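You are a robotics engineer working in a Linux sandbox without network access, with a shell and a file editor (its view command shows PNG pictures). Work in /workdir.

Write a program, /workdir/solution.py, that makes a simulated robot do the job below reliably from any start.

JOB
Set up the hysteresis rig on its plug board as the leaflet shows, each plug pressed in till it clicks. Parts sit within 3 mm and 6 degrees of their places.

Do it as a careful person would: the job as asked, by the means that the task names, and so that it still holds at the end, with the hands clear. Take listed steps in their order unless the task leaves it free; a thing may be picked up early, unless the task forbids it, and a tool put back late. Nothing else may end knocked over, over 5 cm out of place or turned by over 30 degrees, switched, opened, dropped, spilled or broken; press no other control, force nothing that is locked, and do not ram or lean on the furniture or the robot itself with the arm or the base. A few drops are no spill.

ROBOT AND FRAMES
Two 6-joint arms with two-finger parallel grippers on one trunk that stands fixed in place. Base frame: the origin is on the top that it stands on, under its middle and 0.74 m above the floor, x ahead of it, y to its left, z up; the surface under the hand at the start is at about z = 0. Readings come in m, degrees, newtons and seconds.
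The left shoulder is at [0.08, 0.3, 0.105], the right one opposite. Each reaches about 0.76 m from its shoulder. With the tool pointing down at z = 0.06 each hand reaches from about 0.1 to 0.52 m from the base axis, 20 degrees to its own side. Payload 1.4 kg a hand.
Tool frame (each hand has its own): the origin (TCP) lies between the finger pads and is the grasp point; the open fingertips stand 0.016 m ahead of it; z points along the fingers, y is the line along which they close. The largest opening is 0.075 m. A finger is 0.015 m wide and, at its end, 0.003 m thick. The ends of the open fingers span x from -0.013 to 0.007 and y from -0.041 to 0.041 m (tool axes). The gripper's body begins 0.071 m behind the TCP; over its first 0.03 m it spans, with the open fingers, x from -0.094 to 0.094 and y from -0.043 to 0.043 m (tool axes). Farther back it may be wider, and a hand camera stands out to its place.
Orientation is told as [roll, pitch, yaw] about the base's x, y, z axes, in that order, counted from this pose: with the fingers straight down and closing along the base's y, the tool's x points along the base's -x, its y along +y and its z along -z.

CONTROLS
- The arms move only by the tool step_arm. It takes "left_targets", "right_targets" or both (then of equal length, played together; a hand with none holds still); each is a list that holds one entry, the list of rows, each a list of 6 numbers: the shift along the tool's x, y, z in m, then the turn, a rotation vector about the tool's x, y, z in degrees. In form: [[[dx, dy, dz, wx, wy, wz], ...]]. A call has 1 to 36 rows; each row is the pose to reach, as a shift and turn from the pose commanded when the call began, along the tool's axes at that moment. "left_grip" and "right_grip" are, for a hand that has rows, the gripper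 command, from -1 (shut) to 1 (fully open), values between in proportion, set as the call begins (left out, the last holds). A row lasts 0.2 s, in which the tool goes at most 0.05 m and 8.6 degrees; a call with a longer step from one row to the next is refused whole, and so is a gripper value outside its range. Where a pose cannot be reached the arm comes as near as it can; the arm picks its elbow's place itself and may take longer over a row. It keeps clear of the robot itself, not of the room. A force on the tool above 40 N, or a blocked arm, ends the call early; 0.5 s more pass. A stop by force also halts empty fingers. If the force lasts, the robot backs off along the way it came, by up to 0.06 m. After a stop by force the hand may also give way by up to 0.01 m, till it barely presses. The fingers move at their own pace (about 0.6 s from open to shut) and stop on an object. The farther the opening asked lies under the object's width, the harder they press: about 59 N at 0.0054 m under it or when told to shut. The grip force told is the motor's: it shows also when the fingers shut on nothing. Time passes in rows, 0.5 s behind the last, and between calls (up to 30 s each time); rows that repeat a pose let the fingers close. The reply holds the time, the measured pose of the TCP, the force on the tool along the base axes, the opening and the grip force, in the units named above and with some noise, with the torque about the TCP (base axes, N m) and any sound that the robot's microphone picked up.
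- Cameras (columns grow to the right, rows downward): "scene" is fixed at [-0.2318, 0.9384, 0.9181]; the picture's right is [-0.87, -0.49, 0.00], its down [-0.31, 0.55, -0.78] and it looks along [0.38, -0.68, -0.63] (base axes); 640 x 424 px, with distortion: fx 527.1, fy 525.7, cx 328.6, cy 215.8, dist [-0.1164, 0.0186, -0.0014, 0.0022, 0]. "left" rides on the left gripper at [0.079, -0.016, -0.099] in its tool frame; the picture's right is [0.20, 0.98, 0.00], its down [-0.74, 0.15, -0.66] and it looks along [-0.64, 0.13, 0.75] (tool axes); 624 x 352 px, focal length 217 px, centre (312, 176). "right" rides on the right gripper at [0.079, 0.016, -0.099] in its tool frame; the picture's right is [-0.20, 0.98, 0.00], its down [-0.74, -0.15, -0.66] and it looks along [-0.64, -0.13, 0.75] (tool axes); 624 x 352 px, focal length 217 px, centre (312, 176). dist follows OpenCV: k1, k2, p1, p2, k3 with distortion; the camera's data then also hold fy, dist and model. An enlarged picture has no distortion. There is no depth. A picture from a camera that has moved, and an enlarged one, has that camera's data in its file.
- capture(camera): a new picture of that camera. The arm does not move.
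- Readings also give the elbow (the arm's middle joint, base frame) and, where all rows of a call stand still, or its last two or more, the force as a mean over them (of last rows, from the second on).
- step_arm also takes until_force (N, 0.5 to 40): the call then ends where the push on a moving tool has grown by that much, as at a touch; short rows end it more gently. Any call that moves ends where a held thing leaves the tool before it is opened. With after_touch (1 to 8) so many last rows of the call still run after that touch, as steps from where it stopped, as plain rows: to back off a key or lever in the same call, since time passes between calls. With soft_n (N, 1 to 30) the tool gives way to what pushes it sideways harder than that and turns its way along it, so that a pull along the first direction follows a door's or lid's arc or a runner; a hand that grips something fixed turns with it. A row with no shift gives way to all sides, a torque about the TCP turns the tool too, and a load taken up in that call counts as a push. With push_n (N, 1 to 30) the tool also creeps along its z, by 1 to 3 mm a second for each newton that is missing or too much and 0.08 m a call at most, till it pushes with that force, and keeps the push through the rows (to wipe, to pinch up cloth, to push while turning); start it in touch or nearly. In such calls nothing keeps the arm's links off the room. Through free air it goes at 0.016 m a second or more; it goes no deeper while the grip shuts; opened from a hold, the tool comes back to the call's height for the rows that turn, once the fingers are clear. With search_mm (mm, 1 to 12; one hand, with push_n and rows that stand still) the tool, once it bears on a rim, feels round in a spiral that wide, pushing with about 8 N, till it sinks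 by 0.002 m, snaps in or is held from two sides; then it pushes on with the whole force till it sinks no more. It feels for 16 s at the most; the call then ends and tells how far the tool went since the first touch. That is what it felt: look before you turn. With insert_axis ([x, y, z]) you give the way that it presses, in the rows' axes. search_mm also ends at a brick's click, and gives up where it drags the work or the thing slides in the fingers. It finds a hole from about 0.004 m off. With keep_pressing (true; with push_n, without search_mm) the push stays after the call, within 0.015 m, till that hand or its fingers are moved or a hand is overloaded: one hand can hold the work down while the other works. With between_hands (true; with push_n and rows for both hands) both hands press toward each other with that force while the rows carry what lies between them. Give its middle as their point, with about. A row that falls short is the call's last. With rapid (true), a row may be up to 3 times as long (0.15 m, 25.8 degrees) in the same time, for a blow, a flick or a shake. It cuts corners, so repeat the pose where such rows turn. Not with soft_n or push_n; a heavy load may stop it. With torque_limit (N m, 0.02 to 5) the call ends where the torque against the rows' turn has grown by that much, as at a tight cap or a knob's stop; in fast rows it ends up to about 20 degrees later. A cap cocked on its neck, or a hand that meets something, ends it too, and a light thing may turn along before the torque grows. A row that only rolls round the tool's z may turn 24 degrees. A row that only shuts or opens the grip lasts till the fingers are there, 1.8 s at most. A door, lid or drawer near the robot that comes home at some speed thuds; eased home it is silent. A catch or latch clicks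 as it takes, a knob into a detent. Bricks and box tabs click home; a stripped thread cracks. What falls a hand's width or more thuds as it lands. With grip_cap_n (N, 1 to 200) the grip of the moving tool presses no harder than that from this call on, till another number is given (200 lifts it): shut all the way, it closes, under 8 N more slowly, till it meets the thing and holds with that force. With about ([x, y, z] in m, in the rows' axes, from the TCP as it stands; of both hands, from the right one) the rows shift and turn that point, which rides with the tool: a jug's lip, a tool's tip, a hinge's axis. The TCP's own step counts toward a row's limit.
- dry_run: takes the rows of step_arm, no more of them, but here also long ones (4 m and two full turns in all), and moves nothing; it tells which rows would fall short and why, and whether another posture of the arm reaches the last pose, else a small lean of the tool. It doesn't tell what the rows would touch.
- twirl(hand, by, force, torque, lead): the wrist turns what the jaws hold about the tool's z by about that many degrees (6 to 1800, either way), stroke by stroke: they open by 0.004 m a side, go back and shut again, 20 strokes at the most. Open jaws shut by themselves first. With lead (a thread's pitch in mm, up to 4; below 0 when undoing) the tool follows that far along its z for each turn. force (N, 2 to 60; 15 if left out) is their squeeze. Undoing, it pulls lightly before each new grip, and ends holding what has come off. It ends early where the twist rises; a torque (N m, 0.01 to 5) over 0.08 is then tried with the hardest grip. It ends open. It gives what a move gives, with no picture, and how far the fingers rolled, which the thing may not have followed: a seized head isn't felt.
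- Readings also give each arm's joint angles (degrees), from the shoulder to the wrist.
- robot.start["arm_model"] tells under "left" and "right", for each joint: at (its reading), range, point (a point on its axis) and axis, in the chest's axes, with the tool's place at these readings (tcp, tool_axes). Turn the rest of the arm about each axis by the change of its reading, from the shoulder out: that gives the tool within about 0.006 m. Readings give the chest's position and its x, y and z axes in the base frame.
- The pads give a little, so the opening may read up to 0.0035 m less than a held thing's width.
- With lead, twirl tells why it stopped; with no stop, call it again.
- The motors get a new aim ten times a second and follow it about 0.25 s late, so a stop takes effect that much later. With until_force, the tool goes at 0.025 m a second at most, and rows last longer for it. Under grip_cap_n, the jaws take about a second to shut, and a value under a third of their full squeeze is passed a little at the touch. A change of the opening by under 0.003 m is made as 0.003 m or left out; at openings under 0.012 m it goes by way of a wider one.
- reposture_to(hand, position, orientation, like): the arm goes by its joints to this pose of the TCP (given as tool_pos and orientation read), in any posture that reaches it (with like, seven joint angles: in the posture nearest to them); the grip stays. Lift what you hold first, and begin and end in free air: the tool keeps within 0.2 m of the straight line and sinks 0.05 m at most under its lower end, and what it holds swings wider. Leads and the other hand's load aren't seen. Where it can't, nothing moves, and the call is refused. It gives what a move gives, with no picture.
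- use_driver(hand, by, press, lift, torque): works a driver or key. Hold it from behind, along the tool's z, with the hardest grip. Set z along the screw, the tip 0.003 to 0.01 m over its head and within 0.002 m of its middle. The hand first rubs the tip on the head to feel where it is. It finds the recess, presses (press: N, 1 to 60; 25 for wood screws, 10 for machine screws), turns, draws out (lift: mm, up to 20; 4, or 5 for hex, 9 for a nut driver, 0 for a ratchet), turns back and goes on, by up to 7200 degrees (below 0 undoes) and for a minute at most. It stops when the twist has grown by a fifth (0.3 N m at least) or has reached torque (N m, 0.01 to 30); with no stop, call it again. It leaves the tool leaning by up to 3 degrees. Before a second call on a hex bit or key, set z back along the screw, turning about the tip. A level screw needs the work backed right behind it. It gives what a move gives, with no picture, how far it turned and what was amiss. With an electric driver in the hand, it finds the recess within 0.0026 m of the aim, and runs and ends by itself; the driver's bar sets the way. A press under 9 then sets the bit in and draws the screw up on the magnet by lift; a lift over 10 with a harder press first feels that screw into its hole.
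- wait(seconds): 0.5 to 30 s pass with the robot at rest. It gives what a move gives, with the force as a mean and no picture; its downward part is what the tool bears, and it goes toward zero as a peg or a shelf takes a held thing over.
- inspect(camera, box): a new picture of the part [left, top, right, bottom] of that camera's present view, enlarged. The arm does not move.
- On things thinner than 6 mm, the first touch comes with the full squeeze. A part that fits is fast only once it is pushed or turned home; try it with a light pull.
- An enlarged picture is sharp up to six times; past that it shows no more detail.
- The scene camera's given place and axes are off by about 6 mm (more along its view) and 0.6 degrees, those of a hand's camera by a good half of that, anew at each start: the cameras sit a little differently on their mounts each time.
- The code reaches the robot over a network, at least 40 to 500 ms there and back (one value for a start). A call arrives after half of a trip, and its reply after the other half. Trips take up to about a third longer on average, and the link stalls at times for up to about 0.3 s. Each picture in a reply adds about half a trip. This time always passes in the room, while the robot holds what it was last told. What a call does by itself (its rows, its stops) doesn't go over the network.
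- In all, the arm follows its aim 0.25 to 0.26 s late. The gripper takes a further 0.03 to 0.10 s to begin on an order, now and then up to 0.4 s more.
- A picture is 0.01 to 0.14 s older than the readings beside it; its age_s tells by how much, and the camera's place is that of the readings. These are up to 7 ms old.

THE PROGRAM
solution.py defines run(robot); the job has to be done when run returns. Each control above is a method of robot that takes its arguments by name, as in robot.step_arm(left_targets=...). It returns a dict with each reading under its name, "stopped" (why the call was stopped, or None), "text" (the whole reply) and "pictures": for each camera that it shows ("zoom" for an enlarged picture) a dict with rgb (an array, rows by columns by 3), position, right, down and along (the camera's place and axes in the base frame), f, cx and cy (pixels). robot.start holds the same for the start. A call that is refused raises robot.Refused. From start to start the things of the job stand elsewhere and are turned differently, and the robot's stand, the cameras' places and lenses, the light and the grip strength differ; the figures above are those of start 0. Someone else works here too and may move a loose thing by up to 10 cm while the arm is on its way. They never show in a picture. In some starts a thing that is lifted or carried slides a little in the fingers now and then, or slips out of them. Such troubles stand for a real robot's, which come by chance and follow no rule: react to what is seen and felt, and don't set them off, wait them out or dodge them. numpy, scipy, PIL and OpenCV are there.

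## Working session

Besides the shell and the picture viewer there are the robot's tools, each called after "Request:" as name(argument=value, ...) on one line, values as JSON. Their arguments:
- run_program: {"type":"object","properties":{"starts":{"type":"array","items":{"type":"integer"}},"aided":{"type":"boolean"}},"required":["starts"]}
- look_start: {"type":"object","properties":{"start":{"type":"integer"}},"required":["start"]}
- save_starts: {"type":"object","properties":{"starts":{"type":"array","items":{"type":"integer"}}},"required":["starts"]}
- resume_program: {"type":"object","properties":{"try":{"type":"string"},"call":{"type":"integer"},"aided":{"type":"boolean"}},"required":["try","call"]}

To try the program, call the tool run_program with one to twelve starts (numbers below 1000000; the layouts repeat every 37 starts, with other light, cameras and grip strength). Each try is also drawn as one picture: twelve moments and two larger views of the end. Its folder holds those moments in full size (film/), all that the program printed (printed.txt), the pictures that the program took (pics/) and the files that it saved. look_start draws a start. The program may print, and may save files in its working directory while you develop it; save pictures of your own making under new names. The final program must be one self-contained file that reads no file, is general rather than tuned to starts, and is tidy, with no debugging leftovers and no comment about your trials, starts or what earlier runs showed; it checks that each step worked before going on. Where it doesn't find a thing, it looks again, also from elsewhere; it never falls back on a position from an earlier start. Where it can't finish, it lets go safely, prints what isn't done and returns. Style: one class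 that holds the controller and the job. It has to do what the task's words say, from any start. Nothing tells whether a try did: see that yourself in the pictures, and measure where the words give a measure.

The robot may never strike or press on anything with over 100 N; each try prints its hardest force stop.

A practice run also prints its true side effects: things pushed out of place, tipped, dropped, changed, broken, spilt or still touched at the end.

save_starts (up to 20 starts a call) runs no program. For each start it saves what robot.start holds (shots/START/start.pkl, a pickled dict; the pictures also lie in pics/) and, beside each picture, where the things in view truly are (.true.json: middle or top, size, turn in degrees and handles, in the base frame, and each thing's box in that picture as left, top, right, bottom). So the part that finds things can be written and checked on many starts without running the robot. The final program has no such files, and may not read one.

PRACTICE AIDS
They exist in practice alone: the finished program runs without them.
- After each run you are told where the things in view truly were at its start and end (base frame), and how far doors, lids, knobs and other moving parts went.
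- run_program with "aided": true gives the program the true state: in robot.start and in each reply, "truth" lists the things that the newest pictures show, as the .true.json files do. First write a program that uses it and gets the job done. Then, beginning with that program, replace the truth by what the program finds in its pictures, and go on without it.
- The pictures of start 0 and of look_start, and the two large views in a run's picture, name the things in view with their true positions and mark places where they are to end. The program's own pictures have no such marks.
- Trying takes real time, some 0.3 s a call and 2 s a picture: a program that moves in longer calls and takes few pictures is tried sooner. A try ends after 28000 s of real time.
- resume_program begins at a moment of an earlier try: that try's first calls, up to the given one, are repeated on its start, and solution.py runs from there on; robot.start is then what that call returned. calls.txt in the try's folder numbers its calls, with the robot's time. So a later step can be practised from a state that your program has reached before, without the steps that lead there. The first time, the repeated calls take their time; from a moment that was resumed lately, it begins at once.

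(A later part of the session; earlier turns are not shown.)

Request:
run_program(starts=[1,2,5,6])

```text
start 1: the program ran to its end; ended at 396 s after 276 calls; force stops 0; side effects: none; picture: runs/026_start1/film.png
truly, at the start (base frame, m): plug board middle [0.38, -0.094, 0.019], turned -86.0 degrees; ferrite core middle [0.446, 0.119, 0.043], turned 159.0 degrees; red coil middle [0.363, 0.267, 0.028], turned 80.0 degrees; blue coil middle [0.285, 0.288, 0.025], turned 87.0 degrees; ferrite yoke middle [0.245, 0.182, 0.019], turned 134.0 degrees; fuse plug middle [0.355, -0.442, 0.027], turned -90.0 degrees; yellow resistor plug middle [0.289, -0.39, 0.027], turned -90.0 degrees; orange resistor plug middle [0.352, -0.284, 0.009], turned -115.0 degrees; capacitor plug middle [0.42, -0.282, 0.009], turned -103.0 degrees; link plug middle [0.289, -0.338, 0.027], turned -90.0 degrees; link plug middle [0.289, -0.442, 0.027], turned -90.0 degrees; link plug middle [0.264, -0.517, 0.009], turned -75.0 degrees; link plug middle [0.421, -0.39, 0.027], turned -90.0 degrees; link plug middle [0.502, -0.325, 0.009], turned 4.0 degrees; plug block middle [0.355, -0.39, 0.01], turned -90.0 degrees; coil board middle [0.355, 0.19, 0.004], turned -90.0 degrees
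truly, at the end (base frame, m): plug board middle [0.38, -0.094, 0.019], turned -86.0 degrees; ferrite core middle [0.42, -0.091, 0.061], turned 94.0 degrees; red coil middle [0.417, -0.057, 0.066], turned 4.0 degrees; blue coil middle [0.421, -0.125, 0.066], turned 94.0 degrees; ferrite yoke middle [0.419, -0.092, 0.103], turned 93.0 degrees; fuse plug middle [0.355, -0.442, 0.027], turned -90.0 degrees; yellow resistor plug middle [0.289, -0.39, 0.027], turned -90.0 degrees; orange resistor plug middle [0.352, -0.284, 0.009], turned -115.0 degrees; capacitor plug middle [0.42, -0.282, 0.009], turned -103.0 degrees; link plug middle [0.289, -0.338, 0.027], turned -90.0 degrees; link plug middle [0.289, -0.442, 0.027], turned -90.0 degrees; link plug middle [0.264, -0.517, 0.009], turned -75.0 degrees; link plug middle [0.421, -0.39, 0.027], turned -90.0 degrees; link plug middle [0.502, -0.325, 0.009], turned 4.0 degrees; blue t-shirt middle [0.287, 0.473, 0.044], its own corners (two of the hem, then the upper outer ends) [[0.193, 0.464, 0.003], [0.297, 0.491, 0.002], [0.206, 0.344, 0.012], [0.218, 0.532, 0.001]], the middle of its top edge [0.397, 0.44, 0.005], 12% lying open; plug block middle [0.355, -0.39, 0.01], turned -90.0 degrees
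Looking again: the ferrite yoke is not where it was
The hysteresis rig is set up.
done 4 cpu 61

start 2: the program ran to its end; ended at 431 s after 315 calls; force stops 0; side effects: none; picture: runs/026_start2/film.png
truly, at the start (base frame, m): plug board middle [0.292, 0.064, 0.019], turned -92.0 degrees; ferrite core middle [0.253, 0.38, 0.043], turned 99.0 degrees; red coil middle [0.4, 0.422, 0.028], turned 142.0 degrees; blue coil middle [0.32, 0.341, 0.028], turned -61.0 degrees; ferrite yoke middle [0.188, 0.353, 0.019], turned 104.0 degrees; fuse plug middle [0.292, -0.353, 0.009], turned -56.0 degrees; yellow resistor plug middle [0.243, -0.238, 0.027], turned -89.0 degrees; orange resistor plug middle [0.374, -0.184, 0.027], turned -89.0 degrees; capacitor plug middle [0.413, -0.344, 0.009], turned 11.0 degrees; link plug middle [0.309, -0.186, 0.027], turned -89.0 degrees; link plug middle [0.185, -0.336, 0.009], turned -66.0 degrees; link plug middle [0.309, -0.237, 0.027], turned -89.0 degrees; link plug middle [0.221, -0.126, 0.009], turned -171.0 degrees; link plug middle [0.376, -0.288, 0.027], turned -89.0 degrees; plug block middle [0.309, -0.237, 0.01], turned -89.0 degrees; coil board middle [0.304, 0.354, 0.004], turned -87.0 degrees
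truly, at the end (base frame, m): plug board middle [0.292, 0.064, 0.019], turned -92.0 degrees; ferrite core middle [0.332, 0.063, 0.061], turned 88.0 degrees; red coil middle [0.333, 0.097, 0.066], turned 88.0 degrees; blue coil middle [0.331, 0.029, 0.066], turned -92.0 degrees; ferrite yoke middle [0.331, 0.062, 0.103], turned -92.0 degrees; fuse plug middle [0.292, -0.353, 0.009], turned -56.0 degrees; yellow resistor plug middle [0.243, -0.238, 0.027], turned -89.0 degrees; orange resistor plug middle [0.374, -0.184, 0.027], turned -89.0 degrees; capacitor plug middle [0.413, -0.344, 0.009], turned 11.0 degrees; link plug middle [0.309, -0.186, 0.027], turned -89.0 degrees; link plug middle [0.185, -0.336, 0.009], turned -66.0 degrees; link plug middle [0.309, -0.237, 0.027], turned -89.0 degrees; link plug middle [0.221, -0.126, 0.009], turned -171.0 degrees; link plug middle [0.376, -0.288, 0.027], turned -89.0 degrees; yellow lens cloth middle [0.23, -0.532, 0.022], its own corners [[0.196, -0.451, 0.001], [0.187, -0.524, 0.018], [0.246, -0.665, 0.001], [0.199, -0.548, 0.028]], 18% lying open; coil board middle [0.304, 0.354, 0.004], turned -87.0 degrees
Looking again: the red coil does not show in the fingers
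The hysteresis rig is set up.
done 4 cpu 65

start 5: the program ran to its end; ended at 447 s after 356 calls; force stops 0; side effects: none; picture: runs/026_start5/film.png
truly, at the start (base frame, m): plug board middle [0.364, 0.017, 0.019], turned -88.0 degrees; ferrite core middle [0.427, 0.338, 0.043], turned -150.0 degrees; red coil middle [0.423, 0.252, 0.028], turned 73.0 degrees; blue coil middle [0.348, 0.337, 0.028], turned -92.0 degrees; ferrite yoke middle [0.259, 0.323, 0.022], turned -57.0 degrees; fuse plug middle [0.355, -0.342, 0.027], turned -90.0 degrees; yellow resistor plug middle [0.289, -0.29, 0.027], turned -90.0 degrees; orange resistor plug middle [0.421, -0.238, 0.027], turned -90.0 degrees; capacitor plug middle [0.245, -0.188, 0.009], turned 176.0 degrees; link plug middle [0.23, -0.253, 0.009], turned 89.0 degrees; link plug middle [0.207, -0.369, 0.009], turned 115.0 degrees; link plug middle [0.355, -0.29, 0.027], turned -90.0 degrees; link plug middle [0.421, -0.29, 0.027], turned -90.0 degrees; link plug middle [0.303, -0.411, 0.009], turned -155.0 degrees; plug block middle [0.355, -0.29, 0.01], turned -90.0 degrees; coil board middle [0.342, 0.295, 0.004], turned -92.0 degrees
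truly, at the end (base frame, m): plug board middle [0.364, 0.017, 0.019], turned -88.0 degrees; ferrite core middle [0.431, 0.335, 0.043], turned -154.0 degrees; red coil middle [0.423, 0.252, 0.028], turned 73.0 degrees; blue coil middle [0.348, 0.337, 0.028], turned -92.0 degrees; ferrite yoke middle [0.259, 0.323, 0.022], turned -57.0 degrees; fuse plug middle [0.355, -0.342, 0.027], turned -90.0 degrees; yellow resistor plug middle [0.289, -0.29, 0.027], turned -90.0 degrees; orange resistor plug middle [0.421, -0.238, 0.027], turned -90.0 degrees; capacitor plug middle [0.245, -0.188, 0.009], turned 176.0 degrees; link plug middle [0.23, -0.253, 0.009], turned 89.0 degrees; link plug middle [0.207, -0.369, 0.009], turned 115.0 degrees; link plug middle [0.355, -0.29, 0.027], turned -90.0 degrees; link plug middle [0.421, -0.29, 0.027], turned -90.0 degrees; link plug middle [0.303, -0.411, 0.009], turned -155.0 degrees; coil board middle [0.342, 0.295, 0.004], turned -92.0 degrees; yellow lens cloth middle [0.28, -0.582, 0.022], its own corners [[0.246, -0.501, 0.001], [0.237, -0.574, 0.018], [0.296, -0.715, 0.001], [0.249, -0.598, 0.028]], 18% lying open
Looking again: the ferrite core does not go in
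Looking again: no way to bring the ferrite core
Looking again: a part had to be put aside
stopped for debugging
done 0 cpu 108

start 6: the program ran to its end; ended at 544 s after 406 calls; force stops 0; side effects: none; picture: runs/026_start6/film.png
truly, at the start (base frame, m): plug board middle [0.375, 0.05, 0.019], turned -90.0 degrees; ferrite core middle [0.425, 0.362, 0.043], turned 157.0 degrees; red coil middle [0.33, 0.261, 0.028], turned 76.0 degrees; blue coil middle [0.399, 0.437, 0.026], turned 153.0 degrees; ferrite yoke middle [0.285, 0.369, 0.022], turned -121.0 degrees; fuse plug middle [0.344, -0.271, 0.027], turned -102.0 degrees; yellow resistor plug middle [0.235, -0.153, 0.009], turned -64.0 degrees; orange resistor plug middle [0.484, -0.235, 0.009], turned -69.0 degrees; capacitor plug middle [0.209, -0.185, 0.009], turned 140.0 degrees; link plug middle [0.416, -0.363, 0.009], turned -36.0 degrees; link plug middle [0.28, -0.257, 0.027], turned -102.0 degrees; link plug middle [0.355, -0.22, 0.027], turned -102.0 degrees; link plug middle [0.42, -0.234, 0.027], turned -102.0 degrees; link plug middle [0.409, -0.285, 0.027], turned -102.0 degrees; coil board middle [0.362, 0.343, 0.004], turned -93.0 degrees; plug block middle [0.355, -0.22, 0.01], turned -102.0 degrees
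truly, at the end (base frame, m): plug board middle [0.375, 0.05, 0.019], turned -90.0 degrees; ferrite core middle [0.415, 0.05, 0.061], turned -90.0 degrees; red coil middle [0.414, 0.084, 0.066], turned -90.0 degrees; blue coil middle [0.414, 0.016, 0.066], turned 90.0 degrees; ferrite yoke middle [0.414, 0.051, 0.103], turned 90.0 degrees; fuse plug middle [0.344, -0.271, 0.027], turned -102.0 degrees; yellow resistor plug middle [0.235, -0.153, 0.009], turned -64.0 degrees; orange resistor plug middle [0.484, -0.235, 0.009], turned -69.0 degrees; capacitor plug middle [0.209, -0.185, 0.009], turned 140.0 degrees; link plug middle [0.416, -0.363, 0.009], turned -36.0 degrees; link plug middle [0.28, -0.257, 0.027], turned -102.0 degrees; link plug middle [0.355, -0.22, 0.027], turned -102.0 degrees; link plug middle [0.42, -0.234, 0.027], turned -102.0 degrees; link plug middle [0.409, -0.285, 0.027], turned -102.0 degrees; yellow lens cloth middle [0.28, -0.532, 0.022], its own corners [[0.246, -0.451, 0.001], [0.237, -0.524, 0.018], [0.296, -0.665, 0.001], [0.249, -0.548, 0.028]], 18% lying open; blue t-shirt middle [0.287, 0.623, 0.044], its own corners (two of the hem, then the upper outer ends) [[0.193, 0.614, 0.003], [0.297, 0.641, 0.002], [0.206, 0.494, 0.012], [0.218, 0.682, 0.001]], the middle of its top edge [0.397, 0.59, 0.005], 12% lying open
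Looking again: the ferrite core does not go in
The hysteresis rig is set up.
done 4 cpu 79
```

```bash
cd /workdir && for s in 1 2 5 6; do echo "== $s"; grep -E "miss|TROUBLE|placed|pick|place |SNAP" runs/026_start$s/trace.txt | grep -v "move" | cut -c1-170; done
```

```text
== 1
0 SNAP 0 survey
81 SNAP 75 transfer
81 pick core hand=left cost=4.6 tool=[409 132  64] z[ 0.5 -0.2 -0.9] x[-0.8  0.3 -0.5] width=0.02 gap=0.007 on=None
109 place core cost=2.18 on=board goal=True pose=[417 -92  26] z[0. 0. 1.] x[ 0.1 -1.   0. ] tool=[415 -56  82] z[ 0.  -0.5 -0.9] x[-0.1  0.9 -0.5]
109 SNAP 86 insert
119 miss aimed=[0. 0. 0.] at=[-2.8 -0.6  0.2] off=[-0.7  0.2  0.2]
130 placed core on=board goal=True clicked=False miss=[ 0.  -0.2 -0.4  0.2  0.   0.1]
130 SNAP 101 transfer
130 pick red hand=left cost=6.48 tool=[358 267  39] z[ 0.5 -0.1 -0.9] x[-0.9  0.2 -0.5] width=0.043 gap=0.007 on=None
145 place red cost=5.35 on=board goal=True pose=[417 -56  66] z[0. 0. 1.] x[1.  0.1 0. ] tool=[417 -55  76] z[ 0.  -0.5 -0.9] x[-0.1  0.9 -0.5]
145 SNAP 111 insert
157 miss aimed=[0. 0. 0.] at=[-2.1  1.   0.3] off=[-0.9 -0.  -0.3]
173 placed red on=board goal=True clicked=False miss=[-0.7 -0.2 -1.1 -0.2 -0.  -0.1]
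173 SNAP 129 transfer
173 pick blue hand=left cost=6.53 tool=[282 291  37] z[-0.  -0.1 -1. ] x[ 0.   1.  -0.1] width=0.043 gap=0.007 on=None
188 place blue cost=5.52 on=None goal=False pose=[157 -28  20] z[0. 0. 1.] x[0.1 1.  0. ] tool=[157 -28  32] z[-0.1  0.  -1. ] x[-1.   0.1  0.1]
201 SNAP 147 transfer
201 pick blue hand=right cost=4.01 tool=[156 -33  37] z[ 0.   0.5 -0.9] x[-0.1 -0.9 -0.5] width=0.043 gap=0.007 on=None
219 place blue cost=2.15 on=board goal=True pose=[ 422 -124   66] z[0. 0. 1.] x[1.  0.1 0. ] tool=[ 416 -124   83] z[ 0.5  0.  -0.9] x[-0.9 -0.1 -0.5]
219 SNAP 158 insert
241 placed blue on=board goal=True clicked=False miss=[ 0.1 -0.4 -1.7  0.2 -0.1 -0.7]
241 SNAP 172 transfer
241 pick yoke hand=left cost=5.62 tool=[241 182  29] z[ 0.1 -0.1 -1. ] x[-0.7  0.7 -0.1] width=0.02 gap=0.007 on=None
250 TROUBLE the ferrite yoke is not where it was
250 SNAP 175 survey
330 SNAP 249 transfer
330 pick yoke hand=right cost=3.77 tool=[154 205  23] z[-0.4  0.3 -0.9] x[ 0.7 -0.6 -0.5] width=0.02 gap=0.007 on=None
359 place yoke cost=2.2 on=board goal=True pose=[417 -92  96] z[0. 0. 1.] x[ 0.1 -1.   0. ] tool=[417 -96 114] z[-0.   0.5 -0.9] x[ 0.1 -0.9 -0.5]
359 SNAP 259 insert
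375 placed yoke on=board goal=True clicked=False miss=[ 0.1 -0.5 -1.1  0.3  0.1 -0.4]
== 2
0 SNAP 0 survey
79 SNAP 75 transfer
79 pick core hand=left cost=2.62 tool=[261 381  34] z[ 0.  -0.1 -1. ] x[-0.1  1.  -0.1] width=0.02 gap=0.007 on=None
109 place core cost=1.36 on=board goal=True pose=[332  61  26] z[0. 0. 1.] x[-0.1 -1.   0. ] tool=[332  63  52] z[-0.  -0.1 -1. ] x[ 0.1  1.  -0.1]
109 SNAP 86 insert
124 placed core on=board goal=True clicked=False miss=[ 0.2 -0.7 -0.5  0.1  0.  -0. ]
124 SNAP 97 transfer
124 pick red hand=left cost=3.89 tool=[406 413  45] z[ 0.3  0.4 -0.9] x[-0.6 -0.7 -0.5] width=0.043 gap=0.007 on=None
138 place red cost=2.16 on=board goal=True pose=[337  94  66] z[0. 0. 1.] x[ 1.  -0.1  0. ] tool=[336 100  84] z[-0.  -0.5 -0.9] x[ 0.1  0.9 -0.5]
138 SNAP 107 insert
145 TROUBLE the red coil does not show in the fingers
148 SNAP 111 survey
227 SNAP 185 transfer
227 place red cost=2.16 on=board goal=True pose=[334  95  66] z[0. 0. 1.] x[0.1 1.  0. ] tool=[328  94  84] z[ 0.5 -0.  -0.9] x[-0.9  0.1 -0.5]
227 SNAP 185 insert
254 miss aimed=[0. 0. 0.] at=[-0.1  2.3 -0.6] off=[-1.5 -6.   0.1]
259 miss aimed=[0. 0. 0.] at=[0.5 1.1 0. ] off=[-1.5 -5.6 -0. ]
275 placed red on=board goal=True clicked=False miss=[ 0.2 -0.2 -1.6 -0.2  0.2  1.1]
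275 SNAP 208 transfer
275 pick blue hand=left cost=4.01 tool=[322 337  45] z[ 0.4  0.2 -0.9] x[-0.8 -0.4 -0.5] width=0.043 gap=0.007 on=None
287 place blue cost=2.17 on=board goal=True pose=[331  26  66] z[0. 0. 1.] x[-0.1 -1.   0. ] tool=[324  25  83] z[ 0.5 -0.  -0.9] x[-0.9  0.1 -0.5]
287 SNAP 218 insert
298 miss aimed=[0. 0. 0.] at=[-0.8  2.6 -0.3] off=[-2.   2.6 -0.1]
303 miss aimed=[0. 0. 0.] at=[-1.5  0.9 -0.2] off=[-1.9  2.9 -0.4]
309 miss aimed=[0. 0. 0.] at=[ 0.1  1.1 -0. ] off=[-1.9  3.2  0. ]
314 miss aimed=[ 0.1 -0.5 -0.1] at=[-0.2 -3.3  1.3] off=[-1.8  5.  -0.4]
320 miss aimed=[ 0.2 -0.5  0. ] at=[-0.1  0.9 -0.4] off=[-1.8  2.9 -0.3]
326 miss aimed=[ 0.1 -0.5 -0.2] at=[ 0.2 -3.4  0.4] off=[-1.7  4.8 -0.4]
335 miss aimed=[ 0.  -0.6  0.2] at=[ 0.6 -2.6  0.3] off=[-1.5  4.6 -0.1]
340 miss aimed=[ 0.1 -0.6  0.2] at=[ 0.4 -1.3  0.6] off=[-1.5  4.2 -0.3]
346 miss aimed=[ 0.  -0.3 -0.1] at=[ 0.6 -0.8  0.1] off=[-1.5  4.3 -0.2]
361 placed blue on=board goal=True clicked=False miss=[ 0.6  0.2 -1.5  0.2  0.9 -0.7]
361 SNAP 271 transfer
361 pick yoke hand=left cost=4.83 tool=[193 354  29] z[ 0.3  0.  -1. ] x[ 0.2 -1.   0.1] width=0.02 gap=0.007 on=None
374 place yoke cost=3.79 on=None goal=False pose=[242 370  15] z[0. 0. 1.] x[ 0. -1.  0.] tool=[243 369  32] z[-0.  0. -1.] x[ 0. -1. -0.]
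384 SNAP 288 transfer
384 pick yoke hand=left cost=2.29 tool=[242 369  32] z[-0.   0.3 -1. ] x[ 0.  -1.  -0.3] width=0.02 gap=0.007 on=None
393 place yoke cost=1.21 on=board goal=True pose=[333  60  96] z[0. 0. 1.] x[0.1 1.  0. ] tool=[333  62 113] z[-0.  -0.3 -1. ] x[ 0.1  1.  -0.3]
393 SNAP 298 insert
410 placed yoke on=board goal=True clicked=False miss=[-0.3  1.   0.2 -0.3 -0.2  0. ]
== 5
0 SNAP 0 survey
75 SNAP 75 transfer
75 pick core hand=left cost=2.77 tool=[430 333  30] z[ 0.2  0.1 -1. ] x[-0.8 -0.5 -0.3] width=0.02 gap=0.007 on=None
101 place core cost=1.73 on=board goal=True pose=[405  14  26] z[0. 0. 1.] x[ 0. -1.  0.] tool=[404  17  46] z[-0.  -0.2 -1. ] x[-0.   1.  -0.2]
101 SNAP 86 insert
113 miss aimed=[0. 0. 0.] at=[-2.6  0.1  1. ] off=[ 0.8 -0.2 -0.7]
118 miss aimed=[0. 0. 0.] at=[-0.9 -1.1  0.3] off=[ 0.  -0.1 -0. ]
122 miss aimed=[0. 0. 0.] at=[-0.8 -1.4 -0.2] off=[-0.4 -0.6  0.6]
127 miss aimed=[0.1 0.  0. ] at=[-0.6 -0.4  0.1] off=[-1.1 -0.4  1. ]
132 miss aimed=[ 0.4  0.1 -0. ] at=[ 1.6 -0.8 -0.4] off=[-0.5 -0.1 -0.1]
137 miss aimed=[0.5 0.1 0.1] at=[-0.3 -0.6  0.3] off=[-1.4 -0.5  0.9]
144 miss aimed=[0.5 0.1 0.1] at=[ 1.9  0.5 -0.8] off=[-0.2  0.4  1.1]
149 miss aimed=[0.4 0.3 0. ] at=[ 0.9  0.6 -0.4] off=[0.3 0.3 0.6]
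154 miss aimed=[ 0.2  0.2 -0. ] at=[-1.1 -0.2  0.2] off=[-0.7  0.1  1.6]
159 miss aimed=[ 0.4  0.  -0.1] at=[ 1.2  1.  -0.9] off=[0.  0.9 0.9]
164 miss aimed=[ 0.3  0.1 -0. ] at=[-0.8 -0.7  0.2] off=[-0.7 -0.1  0.5]
169 miss aimed=[0.3 0.2 0.1] at=[1.  0.7 0.2] off=[-0.1  0.5  1.2]
177 miss aimed=[ 0.1  0.1 -0. ] at=[-0.9 -0.6  0.2] off=[-0.4 -0.1  0.4]
182 miss aimed=[ 0.4  0.1 -0. ] at=[ 1.3  0.6 -0.1] off=[0.1 0.5 0.9]
187 miss aimed=[ 0.2 -0.  -0.1] at=[ 0.7  0.6 -0.2] off=[0.2 0.3 0.7]
192 miss aimed=[0. 0. 0.] at=[-1.3  0.3  0.4] off=[-0.3 -0.   1.2]
197 miss aimed=[ 0.3  0.  -0. ] at=[-1.5 -0.2 -0.2] off=[-3.3 -0.4  4.8]
202 miss aimed=[0.1 0.1 0. ] at=[-0.5 -0.3  0.1] off=[-1.4  0.   1. ]
209 miss aimed=[0.4 0.1 0.2] at=[1.5 0.8 0.2] off=[4.4 0.8 0.2]
214 miss aimed=[ 0.2  0.  -0.1] at=[ 1.   0.8 -0.1] off=[ 4.7  0.8 -0. ]
219 miss aimed=[0.3 0.  0.1] at=[1.9 0.7 0.2] off=[ 5.   0.5 -0.3]
224 miss aimed=[ 0.6 -0.1  0. ] at=[ 1.8  0.2 -0.2] off=[ 5.1  0.2 -0.5]
229 miss aimed=[ 0.2  0.  -0.2] at=[ 0.8  1.3 -0.2] off=[ 5.1  1.  -0.8]
234 miss aimed=[ 0.4 -0.1 -0.1] at=[ 0.6 -0.2 -0.3] off=[ 4.9  0.3 -0.8]
236 TROUBLE the ferrite core does not go in
238 SNAP 197 survey
313 SNAP 271 transfer
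313 TROUBLE no way to bring the ferrite core
344 SNAP 272 survey
416 SNAP 346 transfer
447 TROUBLE a part had to be put aside
== 6
0 SNAP 0 survey
79 SNAP 75 transfer
79 pick core hand=left cost=2.83 tool=[440 355  30] z[ 0.2 -0.1 -1. ] x[-0.9  0.4 -0.3] width=0.02 gap=0.007 on=None
109 place core cost=1.54 on=board goal=True pose=[427  42  26] z[0. 0. 1.] x[-0. -1.  0.] tool=[427  46  48] z[-0.  -0.2 -1. ] x[ 0.   1.  -0.2]
109 SNAP 86 insert
119 miss aimed=[0. 0. 0.] at=[-0.4 -0.4  0.3] off=[-0.7 -0.1 -0.3]
124 miss aimed=[ 0.3  0.  -0. ] at=[-1.  -0.4  0.4] off=[ 0.2 -0.1 -0.2]
130 miss aimed=[0.3 0.2 0.1] at=[ 2.2  0.3 -0.4] off=[ 0.8  0.2 -1.2]
134 miss aimed=[0.6 0.1 0. ] at=[-0.8  0.3  0.4] off=[-0.2 -0.2  0.2]
139 miss aimed=[ 0.5  0.1 -0.1] at=[ 2.4 -1.3 -0.5] off=[ 1.   0.7 -1.2]
144 miss aimed=[0.4 0.2 0. ] at=[-0.8  0.5  0.3] off=[-0.1 -0.1 -0.2]
152 miss aimed=[ 0.5  0.1 -0.1] at=[-0.6  0.2  0.2] off=[-0.5 -0.2  0.3]
157 miss aimed=[0.8 0.1 0. ] at=[ 2.3  0.5 -0.6] off=[ 0.6  0.4 -1. ]
162 miss aimed=[0.7 0.2 0.1] at=[ 1.8 -1.1 -0.3] off=[ 0.6  0.3 -1. ]
166 miss aimed=[0.8 0.  0. ] at=[-0.6 -0.3  0.5] off=[-0.4 -0.2  0.2]
171 miss aimed=[ 0.7  0.1 -0. ] at=[2.4 0.9 0.2] off=[ 0.3  0.3 -1.2]
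176 miss aimed=[ 0.6 -0.  -0.1] at=[-0.7 -0.5  0.2] off=[-0.3 -0.1  0. ]
183 miss aimed=[ 0.6  0.1 -0.1] at=[ 0.8  1.3 -0. ] off=[ 0.6  0.4 -1. ]
188 miss aimed=[ 0.5 -0.  -0. ] at=[-0.6  0.6  0.3] off=[-0.4  0.   0.1]
193 miss aimed=[ 0.7  0.1 -0.1] at=[-0.7 -1.6 -0.8] off=[-0.8  0.3  1.2]
198 miss aimed=[0.6 0.  0. ] at=[ 1.8 -0.2  0.3] off=[-0.7  0.  -0.5]
203 miss aimed=[ 0.7 -0.  -0. ] at=[ 3.   0.1 -0.5] off=[ 0.5  0.6 -1.5]
208 miss aimed=[ 0.7  0.  -0.1] at=[ 1.1  0.5 -0.3] off=[ 0.6  0.3 -1.1]
215 miss aimed=[ 0.4 -0.1 -0. ] at=[-1.   0.7  0.2] off=[ 0.3  0.2 -0.7]
220 miss aimed=[ 0.6 -0.2  0. ] at=[ 1.8 -0.7 -0.3] off=[ 0.5  0.4 -1. ]
225 miss aimed=[ 0.5 -0.1  0.1] at=[ 0.6  0.3 -0.1] off=[ 0.5  0.4 -0.9]
230 miss aimed=[ 0.5 -0.3 -0.1] at=[-0.8 -1.2  0.3] off=[-0.2 -0.3  0.5]
234 miss aimed=[ 0.3 -0.3 -0.2] at=[ 2.6  0.4 -0.3] off=[ 0.4  0.5 -1.3]
240 miss aimed=[ 0.5 -0.3 -0.2] at=[-0.9  0.3 -0. ] off=[-0.   0.3  0.1]
241 TROUBLE the ferrite core does not go in
244 SNAP 197 survey
322 SNAP 271 transfer
322 place core cost=4.64 on=None goal=False pose=[135 474   0] z[0. 0. 1.] x[-0.7  0.7  0. ] tool=[138 475  23] z[-0.1  0.1 -1. ] x[ 0.7 -0.7 -0.1]
358 SNAP 279 transfer
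358 pick core hand=left cost=3.13 tool=[135 474  26] z[-0.  0. -1.] x[ 0.7 -0.7 -0. ] width=0.02 gap=0.007 on=None
367 place core cost=1.88 on=board goal=True pose=[428  42  26] z[0. 0. 1.] x[0. 1. 0.] tool=[427  41  51] z[ 0. -0. -1.] x[-0. -1.  0.]
367 SNAP 289 insert
378 miss aimed=[0. 0. 0.] at=[ 1.1  1.8 -0.2] off=[ 0.2 -0.1 -0.2]
388 placed core on=board goal=True clicked=False miss=[ 0.2  0.1 -0.5 -0.1  0.2 -0.2]
388 SNAP 304 transfer
388 pick red hand=left cost=5.16 tool=[346 252  39] z[ 0.1  0.4 -0.9] x[0.2 0.9 0.4] width=0.043 gap=0.007 on=None
406 place red cost=4.08 on=board goal=True pose=[428  75  66] z[0. 0. 1.] x[ 1. -0.  0.] tool=[428  77  78] z[-0.  -0.4 -0.9] x[-0.  -0.9  0.4]
406 SNAP 314 insert
429 placed red on=board goal=True clicked=False miss=[-0.3  0.6  1.7 -0.3 -0.1 -0.3]
429 SNAP 328 transfer
429 pick blue hand=left cost=3.83 tool=[415 428  43] z[ 0.2  0.2 -0.9] x[-0.4 -0.9 -0.3] width=0.043 gap=0.007 on=None
442 place blue cost=2.12 on=board goal=True pose=[428   9  66] z[0. 0. 1.] x[ 1. -0.  0.] tool=[423   8  80] z[ 0.5 -0.  -0.9] x[-0.9  0.  -0.5]
442 SNAP 338 insert
454 miss aimed=[0. 0. 0.] at=[ 1.4  1.3 -0. ] off=[-1.7  0.1 -3.2]
459 miss aimed=[0. 0. 0.] at=[-2.5  0.7  0.5] off=[-1.7 -0.3 -5.3]
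465 miss aimed=[0. 0. 0.] at=[-1.   0.6  0.5] off=[-1.7 -0.1 -4.4]
470 miss aimed=[ 0.2 -0.2  0. ] at=[-2.4 -0.4 -0.2] off=[-1.5 -0.2 -4.6]
475 miss aimed=[ 0.1 -0.2  0.1] at=[ 2.   1.  -0.5] off=[-1.7 -0.2 -3.2]
481 miss aimed=[ 0.2 -0.1  0.1] at=[-1.1  0.5  1. ] off=[-1.7 -0.3 -5. ]
499 placed blue on=board goal=True clicked=False miss=[ 0.1  0.2 -1.3  0.8 -0.4 -0.8]
499 SNAP 379 transfer
499 pick yoke hand=left cost=3.91 tool=[301 360  31] z[ 0.3  0.4 -0.9] x[-0.5 -0.7 -0.5] width=0.02 gap=0.007 on=None
511 place yoke cost=2.32 on=board goal=True pose=[428  42  96] z[0. 0. 1.] x[0. 1. 0.] tool=[428  45 111] z[-0.  -0.5 -0.9] x[ 0.   0.9 -0.5]
511 SNAP 389 insert
527 placed yoke on=board goal=True clicked=False miss=[ 0.1  0.8 -1.1 -0.3  0.3 -0.1]
```

```bash
cd /workdir && cat dev/dbg.py && cat src/a_geom.py && cat dev/resume.sh dev/x11.py
```

```text
import pickle, time, traceback, zlib, base64
np.set_printoptions(suppress=True, linewidth=200, precision=1)
def dd(A, B): return np.r_[(B[:3,3]-A[:3,3])*1000, Rotation.from_matrix(B[:3,:3]@A[:3,:3].T).as_rotvec()/DEG]
def fmt(v):
    if isinstance(v, np.ndarray) and v.shape == (4, 4): return f"{(v[:3,3]*1000).round().astype(int)} z{v[:3,2]} x{v[:3,0]}"
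    if isinstance(v, (float, np.floating)): return f"{v:.3g}"
    if isinstance(v, list): return str(np.array(v))
    return str(v)
class Counted:
    def __init__(self, robot): self.r, self.start, self.Refused, self.n = robot, robot.start, robot.Refused, 0
    def __getattr__(self, name):
        def call(**kw):
            reply = getattr(self.r, name)(**kw); self.n += 1; return reply
        return call
RESUME = None
class Debug(HysteresisRig):
    def __init__(self, robot):
        self.out = open('trace.txt', 'w'); self.views = []; self.states = []; robot = Counted(robot)
        if RESUME:
            vars(self).update(pickle.loads(zlib.decompress(base64.b85decode(RESUME)))); self.robot = robot; robot.n = self.calls; self.resumed = True; self.snapshot('resume')
        else: HysteresisRig.__init__(self, robot); self.steps = self.steps[FIRST_STEP:]
    def save(self, tag):
        self.calls = self.robot.n
        d = {k: v for k, v in vars(self).items() if k not in ('robot', 'out', 'views', 'states')}; d['reply'] = {k: v for k, v in self.reply.items() if k not in ('pictures', 'truth')}
        d['lens'] = {h: {**l, 'rgb': np.zeros(l['rgb'].shape, 'u1')} for h, l in self.lens.items()}
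        open(f'snap_{self.calls}.z', 'wb').write(zlib.compress(pickle.dumps(d), 1)); print(f"{self.reply['time']:.0f} SNAP {self.calls} {tag}", file=self.out)
    def transfer(self, goals): self.save('transfer'); return HysteresisRig.transfer(self, goals)
    def insert(self, place, *a): self.place = place; self.save('insert'); return HysteresisRig.insert(self, place, *a)
    def survey(self):
        if vars(self).pop('resumed', False): return
        self.save('survey'); return HysteresisRig.survey(self)
    def recover(self):
        if 'resumed' not in vars(self): HysteresisRig.recover(self)
    def trace(self, *tags, **values):
        print(f"{self.reply['time']:.0f}", *tags, *(f"{k}={fmt(v)}" for k, v in values.items()), file=self.out, flush=True)
        if tags[0] in ('pick', 'place', 'TROUBLE'): self.snapshot(tags[0])
        if tags[0] == 'TROUBLE' and (STOP_AT and sum(s['tag'] == 'TROUBLE' for s in self.states) >= STOP_AT): raise KeyboardInterrupt
    def snapshot(self, tag):
        self.states.append(dict(tag=tag, time=self.reply['time'], views=len(self.views), errors=self.errors, slabs=dict(self.slabs), mounts=self.mounts, cast=self.cast, joints=dict(self.joints), width=dict(self.width),
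            parts=[dict(kind=p.kind, pose=p.pose, on=p.on, merit=p.merit, goal=next((i for i, g in enumerate(self.goals()) if g.part is p), None), held=bool(self.held and self.held.part is p)) for p in self.parts],
            held=self.held and {k: v for k, v in vars(self.held).items() if k != 'part'}, cloth=cv2.imencode('.png', (self.cloth*1000).astype('u1'))[1], shunned=list(self.shunned)))
    def trace_move(self, hand, rows, touching, options):
        r = self.reply; extra = ' | '.join(l for l in r['text'].split('\n') if l and not l.startswith(('left_', 'right_', 'chest', 'time', 'left joints', 'right joints')))
        self.trace('  move', hand[0], rows, 'T'*touching, dd(self.aim[hand], self.read[hand]), 'F', np.array(r[hand+'_force']), f"w{self.width[hand]*1000:.1f}", r['stopped'] or '', extra[:200])
    def trace_view(self, view):
        view.index = len(self.views)
        if not view.whole and len(self.slabs): self.trace('  pict', view.index, view.hand[0], dd(self.aim[view.hand], self.read[view.hand]))
        self.views.append(dict(hand=view.hand, joints=view.joints, f=view.f, centre=view.centre, pose=view.pose, whole=view.whole, width=self.width[view.hand], tool=self.tool(view.hand), fits=[], time=self.reply['time'], state=len(self.states)))
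    def trace_fit(self, view, kind, pose, found, obstacles, tag=''):
        self.views[view.index]['fits'].append(dict(kind=kind, before=pose, pose=found.pose, score=found.score, tag=tag, obstacles=[s.corners.astype('f4') for s in obstacles]))
        m = shift(*SHAPES[kind].middle) if kind in NAMES else inverse(pose) @ shift(*self.tool(view.hand)[:2, 3], pose[2, 3])
        self.trace(' fit', view.index, tag, kind, f"{found.score:.2f} n{found.count:.0f} c{found.share:.2f}", dd(pose @ m, found.pose @ m))
    def trace_parts(self):
        self.trace('parts', *(f"{p.kind}{'^'*bool(p.on)}:{p.merit:.2f}{(middle_of(p)*1000).round().astype(int)}" for p in self.parts)); self.snapshot('parts')
STOP_AT = 4
FIRST_STEP = 0
def run(robot):
    rig = Debug(robot)
    try: globals().get('experiment', Debug.work)(rig)
    except KeyboardInterrupt: print('stopped for debugging')
    except Exception: traceback.print_exc(limit=-4); print(traceback.format_exc(), file=rig.out)
    finally:
        rig.snapshot('end'); rig.out.close(); pickle.dump(dict(views=rig.views, states=rig.states), open('log.pkl', 'wb'))
        print('done', sum(bool(g.part) for g in rig.goals()), 'cpu', round(time.process_time()))
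"""Sets up the hysteresis rig on its plug board.

Poses are 4 x 4 matrices in the table's frame, in metres; shapes are written in millimetres and angles in degrees.
"""
import itertools
from types import SimpleNamespace as Record

import cv2
import numpy as np
from scipy.spatial import ConvexHull
from scipy.spatial.transform import Rotation

MM = 1e-3
DEG = np.pi / 180
HANDS = ("left", "right")
SIDE = {"left": 1, "right": -1}
OTHER = {"left": "right", "right": "left"}


# ---------------------------------------------------------------- poses

def shift(x=0.0, y=0.0, z=0.0):
    pose = np.eye(4)
    pose[:3, 3] = x, y, z
    return pose


def turn(axis, degrees):
    """Rotation about axis 0, 1 or 2; an array of angles gives an array of poses."""
    angle = np.asarray(degrees, float) * DEG
    pose = np.zeros(angle.shape + (4, 4))
    i, j = (axis + 1) % 3, (axis + 2) % 3
    pose[..., axis, axis] = pose[..., 3, 3] = 1
    pose[..., i, i] = pose[..., j, j] = np.cos(angle)
    pose[..., j, i] = np.sin(angle)
    pose[..., i, j] = -np.sin(angle)
    return pose


def inverse(pose):
    return np.linalg.inv(pose)


def pose_of(twist):
    """Pose from a shift and a rotation vector."""
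    pose = shift(*twist[:3])
    pose[:3, :3] = cv2.Rodrigues(np.array(twist[3:], float))[0]
    return pose


def twist_of(pose):
    return np.r_[pose[:3, 3], Rotation.from_matrix(pose[:3, :3]).as_rotvec()]


def apart(a, b):
    """Distance and angle between two poses."""
    twist = twist_of(inverse(a) @ b)
    return np.linalg.norm(twist[:3]), np.linalg.norm(twist[3:]) / DEG


def carry(pose, points):
    return points @ np.swapaxes(pose[..., :3, :3], -1, -2) + pose[..., None, :3, 3]


def unit(vectors):
    return vectors / (np.linalg.norm(vectors, axis=-1, keepdims=True) + 1e-12)


def stiffness(millimetres, degrees):
    """Information matrix of a pose from its standard deviations, given for all axes or for each."""
    return np.diag(np.r_[np.ones(3) * millimetres * MM, np.ones(3) * degrees * DEG] ** -2.0)


def loosened(information, slack):
    """What is left of a measurement's information when its viewpoint has this slack (an information matrix)."""
    return information - information @ np.linalg.solve(information + slack, information)


DOWN = turn(1, 180)


# ---------------------------------------------------------------- the arms

UPPER_ARM, FOREARM, FOREARM_BEND, WRIST, HAND, CRANK = 0.264, 0.2523, 13.77, 0.0739, 0.1666, 0.043
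JOINT_LOW = np.array([-100, -85, 8, -88, -88, -118.0])
JOINT_HIGH = np.array([100, 110, 170, 88, 88, 118.0])
LINK_MASSES = ((1, 1.2, 0.13), (2, 1.0, 0.125), (3, 0.45, 0.06), (4, 0.4, 0.03), (5, 0.7, 0.075))


def arm_root(hand):
    return np.array([0.06, 0.3 * SIDE[hand], 0.105])


def link_poses(hand, joints):
    """Poses of the six links and of the tool."""
    q = np.moveaxis(np.asarray(joints, float), -1, 0)
    steps = (shift(*arm_root(hand)) @ turn(2, q[0]), shift(x=0.02) @ turn(1, q[1]),
             shift(z=UPPER_ARM) @ turn(1, q[2] - FOREARM_BEND), shift(z=FOREARM) @ turn(1, q[3] + FOREARM_BEND),
             shift(z=WRIST) @ turn(0, q[4]), turn(2, -q[5]), shift(CRANK, 0, HAND))
    return list(itertools.accumulate(steps, np.matmul))


def forward(hand, joints):
    return link_poses(hand, joints)[-1]


def backward(hand, tool):
    """Joint angles for one tool pose or many; NaN where the arm is too short."""
    wrist = tool[..., :3, 3] - HAND * tool[..., :3, 2] - CRANK * tool[..., :3, 0] - arm_root(hand)
    swing = np.arctan2(wrist[..., 1], wrist[..., 0]) / DEG
    local = turn(2, -swing) @ tool
    lean = -np.arcsin(np.clip(local[..., 1, 2], -1, 1)) / DEG
    pitch = np.arctan2(local[..., 0, 2], local[..., 2, 2]) % (2 * np.pi)
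    rest = turn(0, -lean) @ turn(1, -pitch / DEG) @ local
    roll = -np.arctan2(rest[..., 1, 0], rest[..., 0, 0]) / DEG
    out = np.hypot(wrist[..., 0], wrist[..., 1]) - 0.02 - WRIST * np.sin(pitch)
    up = wrist[..., 2] - WRIST * np.cos(pitch)
    cosine = (out ** 2 + up ** 2 - UPPER_ARM ** 2 - FOREARM ** 2) / (2 * UPPER_ARM * FOREARM)
    bend = np.arccos(np.where(abs(cosine) < 1, cosine, np.nan))
    shoulder = (np.arctan2(out, up) - np.arctan2(FOREARM * np.sin(bend), UPPER_ARM + FOREARM * np.cos(bend))) / DEG
    elbow = bend / DEG + FOREARM_BEND
    return np.stack([swing, shoulder, elbow, pitch / DEG - shoulder - elbow, lean, roll], -1)


def joint_room(joints):
    """Degrees left to the nearest joint limit; a nearly straight elbow counts as one."""
    room = np.minimum(joints - JOINT_LOW, JOINT_HIGH - joints)
    room[..., 2] = np.minimum(room[..., 2], joints[..., 2] - FOREARM_BEND - 14)
    return np.nan_to_num(room.min(-1), nan=-99)


def gravity_torques(hand, joints):
    links = link_poses(hand, joints)
    torques = np.zeros(np.shape(joints))
    for joint, column in ((1, 1), (2, 1), (3, 1), (4, 0)):
        axis = links[joint][..., :3, column]
        for link, mass, along in LINK_MASSES[joint - 1:]:
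            lever = links[link][..., :3, 3] + along * links[link][..., :3, 2] - links[joint][..., :3, 3]
            torques[..., joint] += 9.81 * mass * (axis[..., 1] * lever[..., 0] - axis[..., 0] * lever[..., 1])
    return torques


#!/bin/bash
# resume.sh RUN CALL [STOP_AT] [experiment file]: builds a debug solution that starts from that snapshot
cd /workdir; bash dev/build.sh debug ${3:-2}
python - <<P
import base64
s=open('solution.py').read().replace('RESUME = None','RESUME = '+repr(base64.b85encode(open('runs/$1/snap_$2.z','rb').read())))
open('solution.py','w').write(s+'\n'+(open('$4').read() if '$4' else ''))
print(len(s))
P
def experiment(rig):
    place = rig.place; hand = rig.held.hand; kind = rig.held.part.kind
    seat, above = inverse(rig.slabs[place.on]) @ place.pose, shift(z=ENTRY[kind] + 0.018)
    rig.travel(hand, joints_for(rig.arms[hand], place.pose @ above @ rig.held.grasp))
    def off(t): return (inverse(t) @ rig.tool(hand) @ inverse(rig.held.grasp) @ shift(z=-.014))[:3, 3] / MM
    for d, mm in [((1.5, 0), 5), ((-1, 2.5), 5), ((-3.5, -1.5), 5), ((1, -2), 5), ((1.5, 0), 3), ((-1, 2.5), 3), ((-3.5, -1.5), 8), ((1.5, 2.5), 8)]:
        target = rig.line_up(place, seat)
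        T = target @ shift(*np.array(d) * MM)
        rig.ease_to(hand, T @ shift(z=0.018) @ rig.held.grasp)
        rig.bring(T @ shift(z=0.012), 0.005, touching=True)
        a = off(rig.sight_target(place, seat)); t0 = rig.reply['time']
        axis = (-rig.aim[hand][2, :3]).tolist()
        rig.note(rig.robot.step_arm(**{hand + '_targets': [[[0] * 6] * 2]}, push_n=8, search_mm=mm, insert_axis=axis))
        extra = ' | '.join(l for l in rig.reply['text'].split('\n') if l and not l.startswith(('left_', 'right_', 'chest', 'time')))
        print('S', d, mm, a, '->', off(rig.sight_target(place, seat)), f"{rig.reply['time'] - t0:.0f}s", np.array(rig.reply[hand + '_force']), rig.reply['stopped'], extra, file=rig.out)
        rig.aim[hand] = rig.read[hand]
        rig.play(hand, [backward(hand, shift(z=h) @ rig.read[hand]) for h in (.005, .01, .015, .02, .025, .025)], True)
        print('S   after lift', dd(rig.aim[hand], rig.read[hand]), file=rig.out)
        rig.aim[hand] = rig.read[hand]
```

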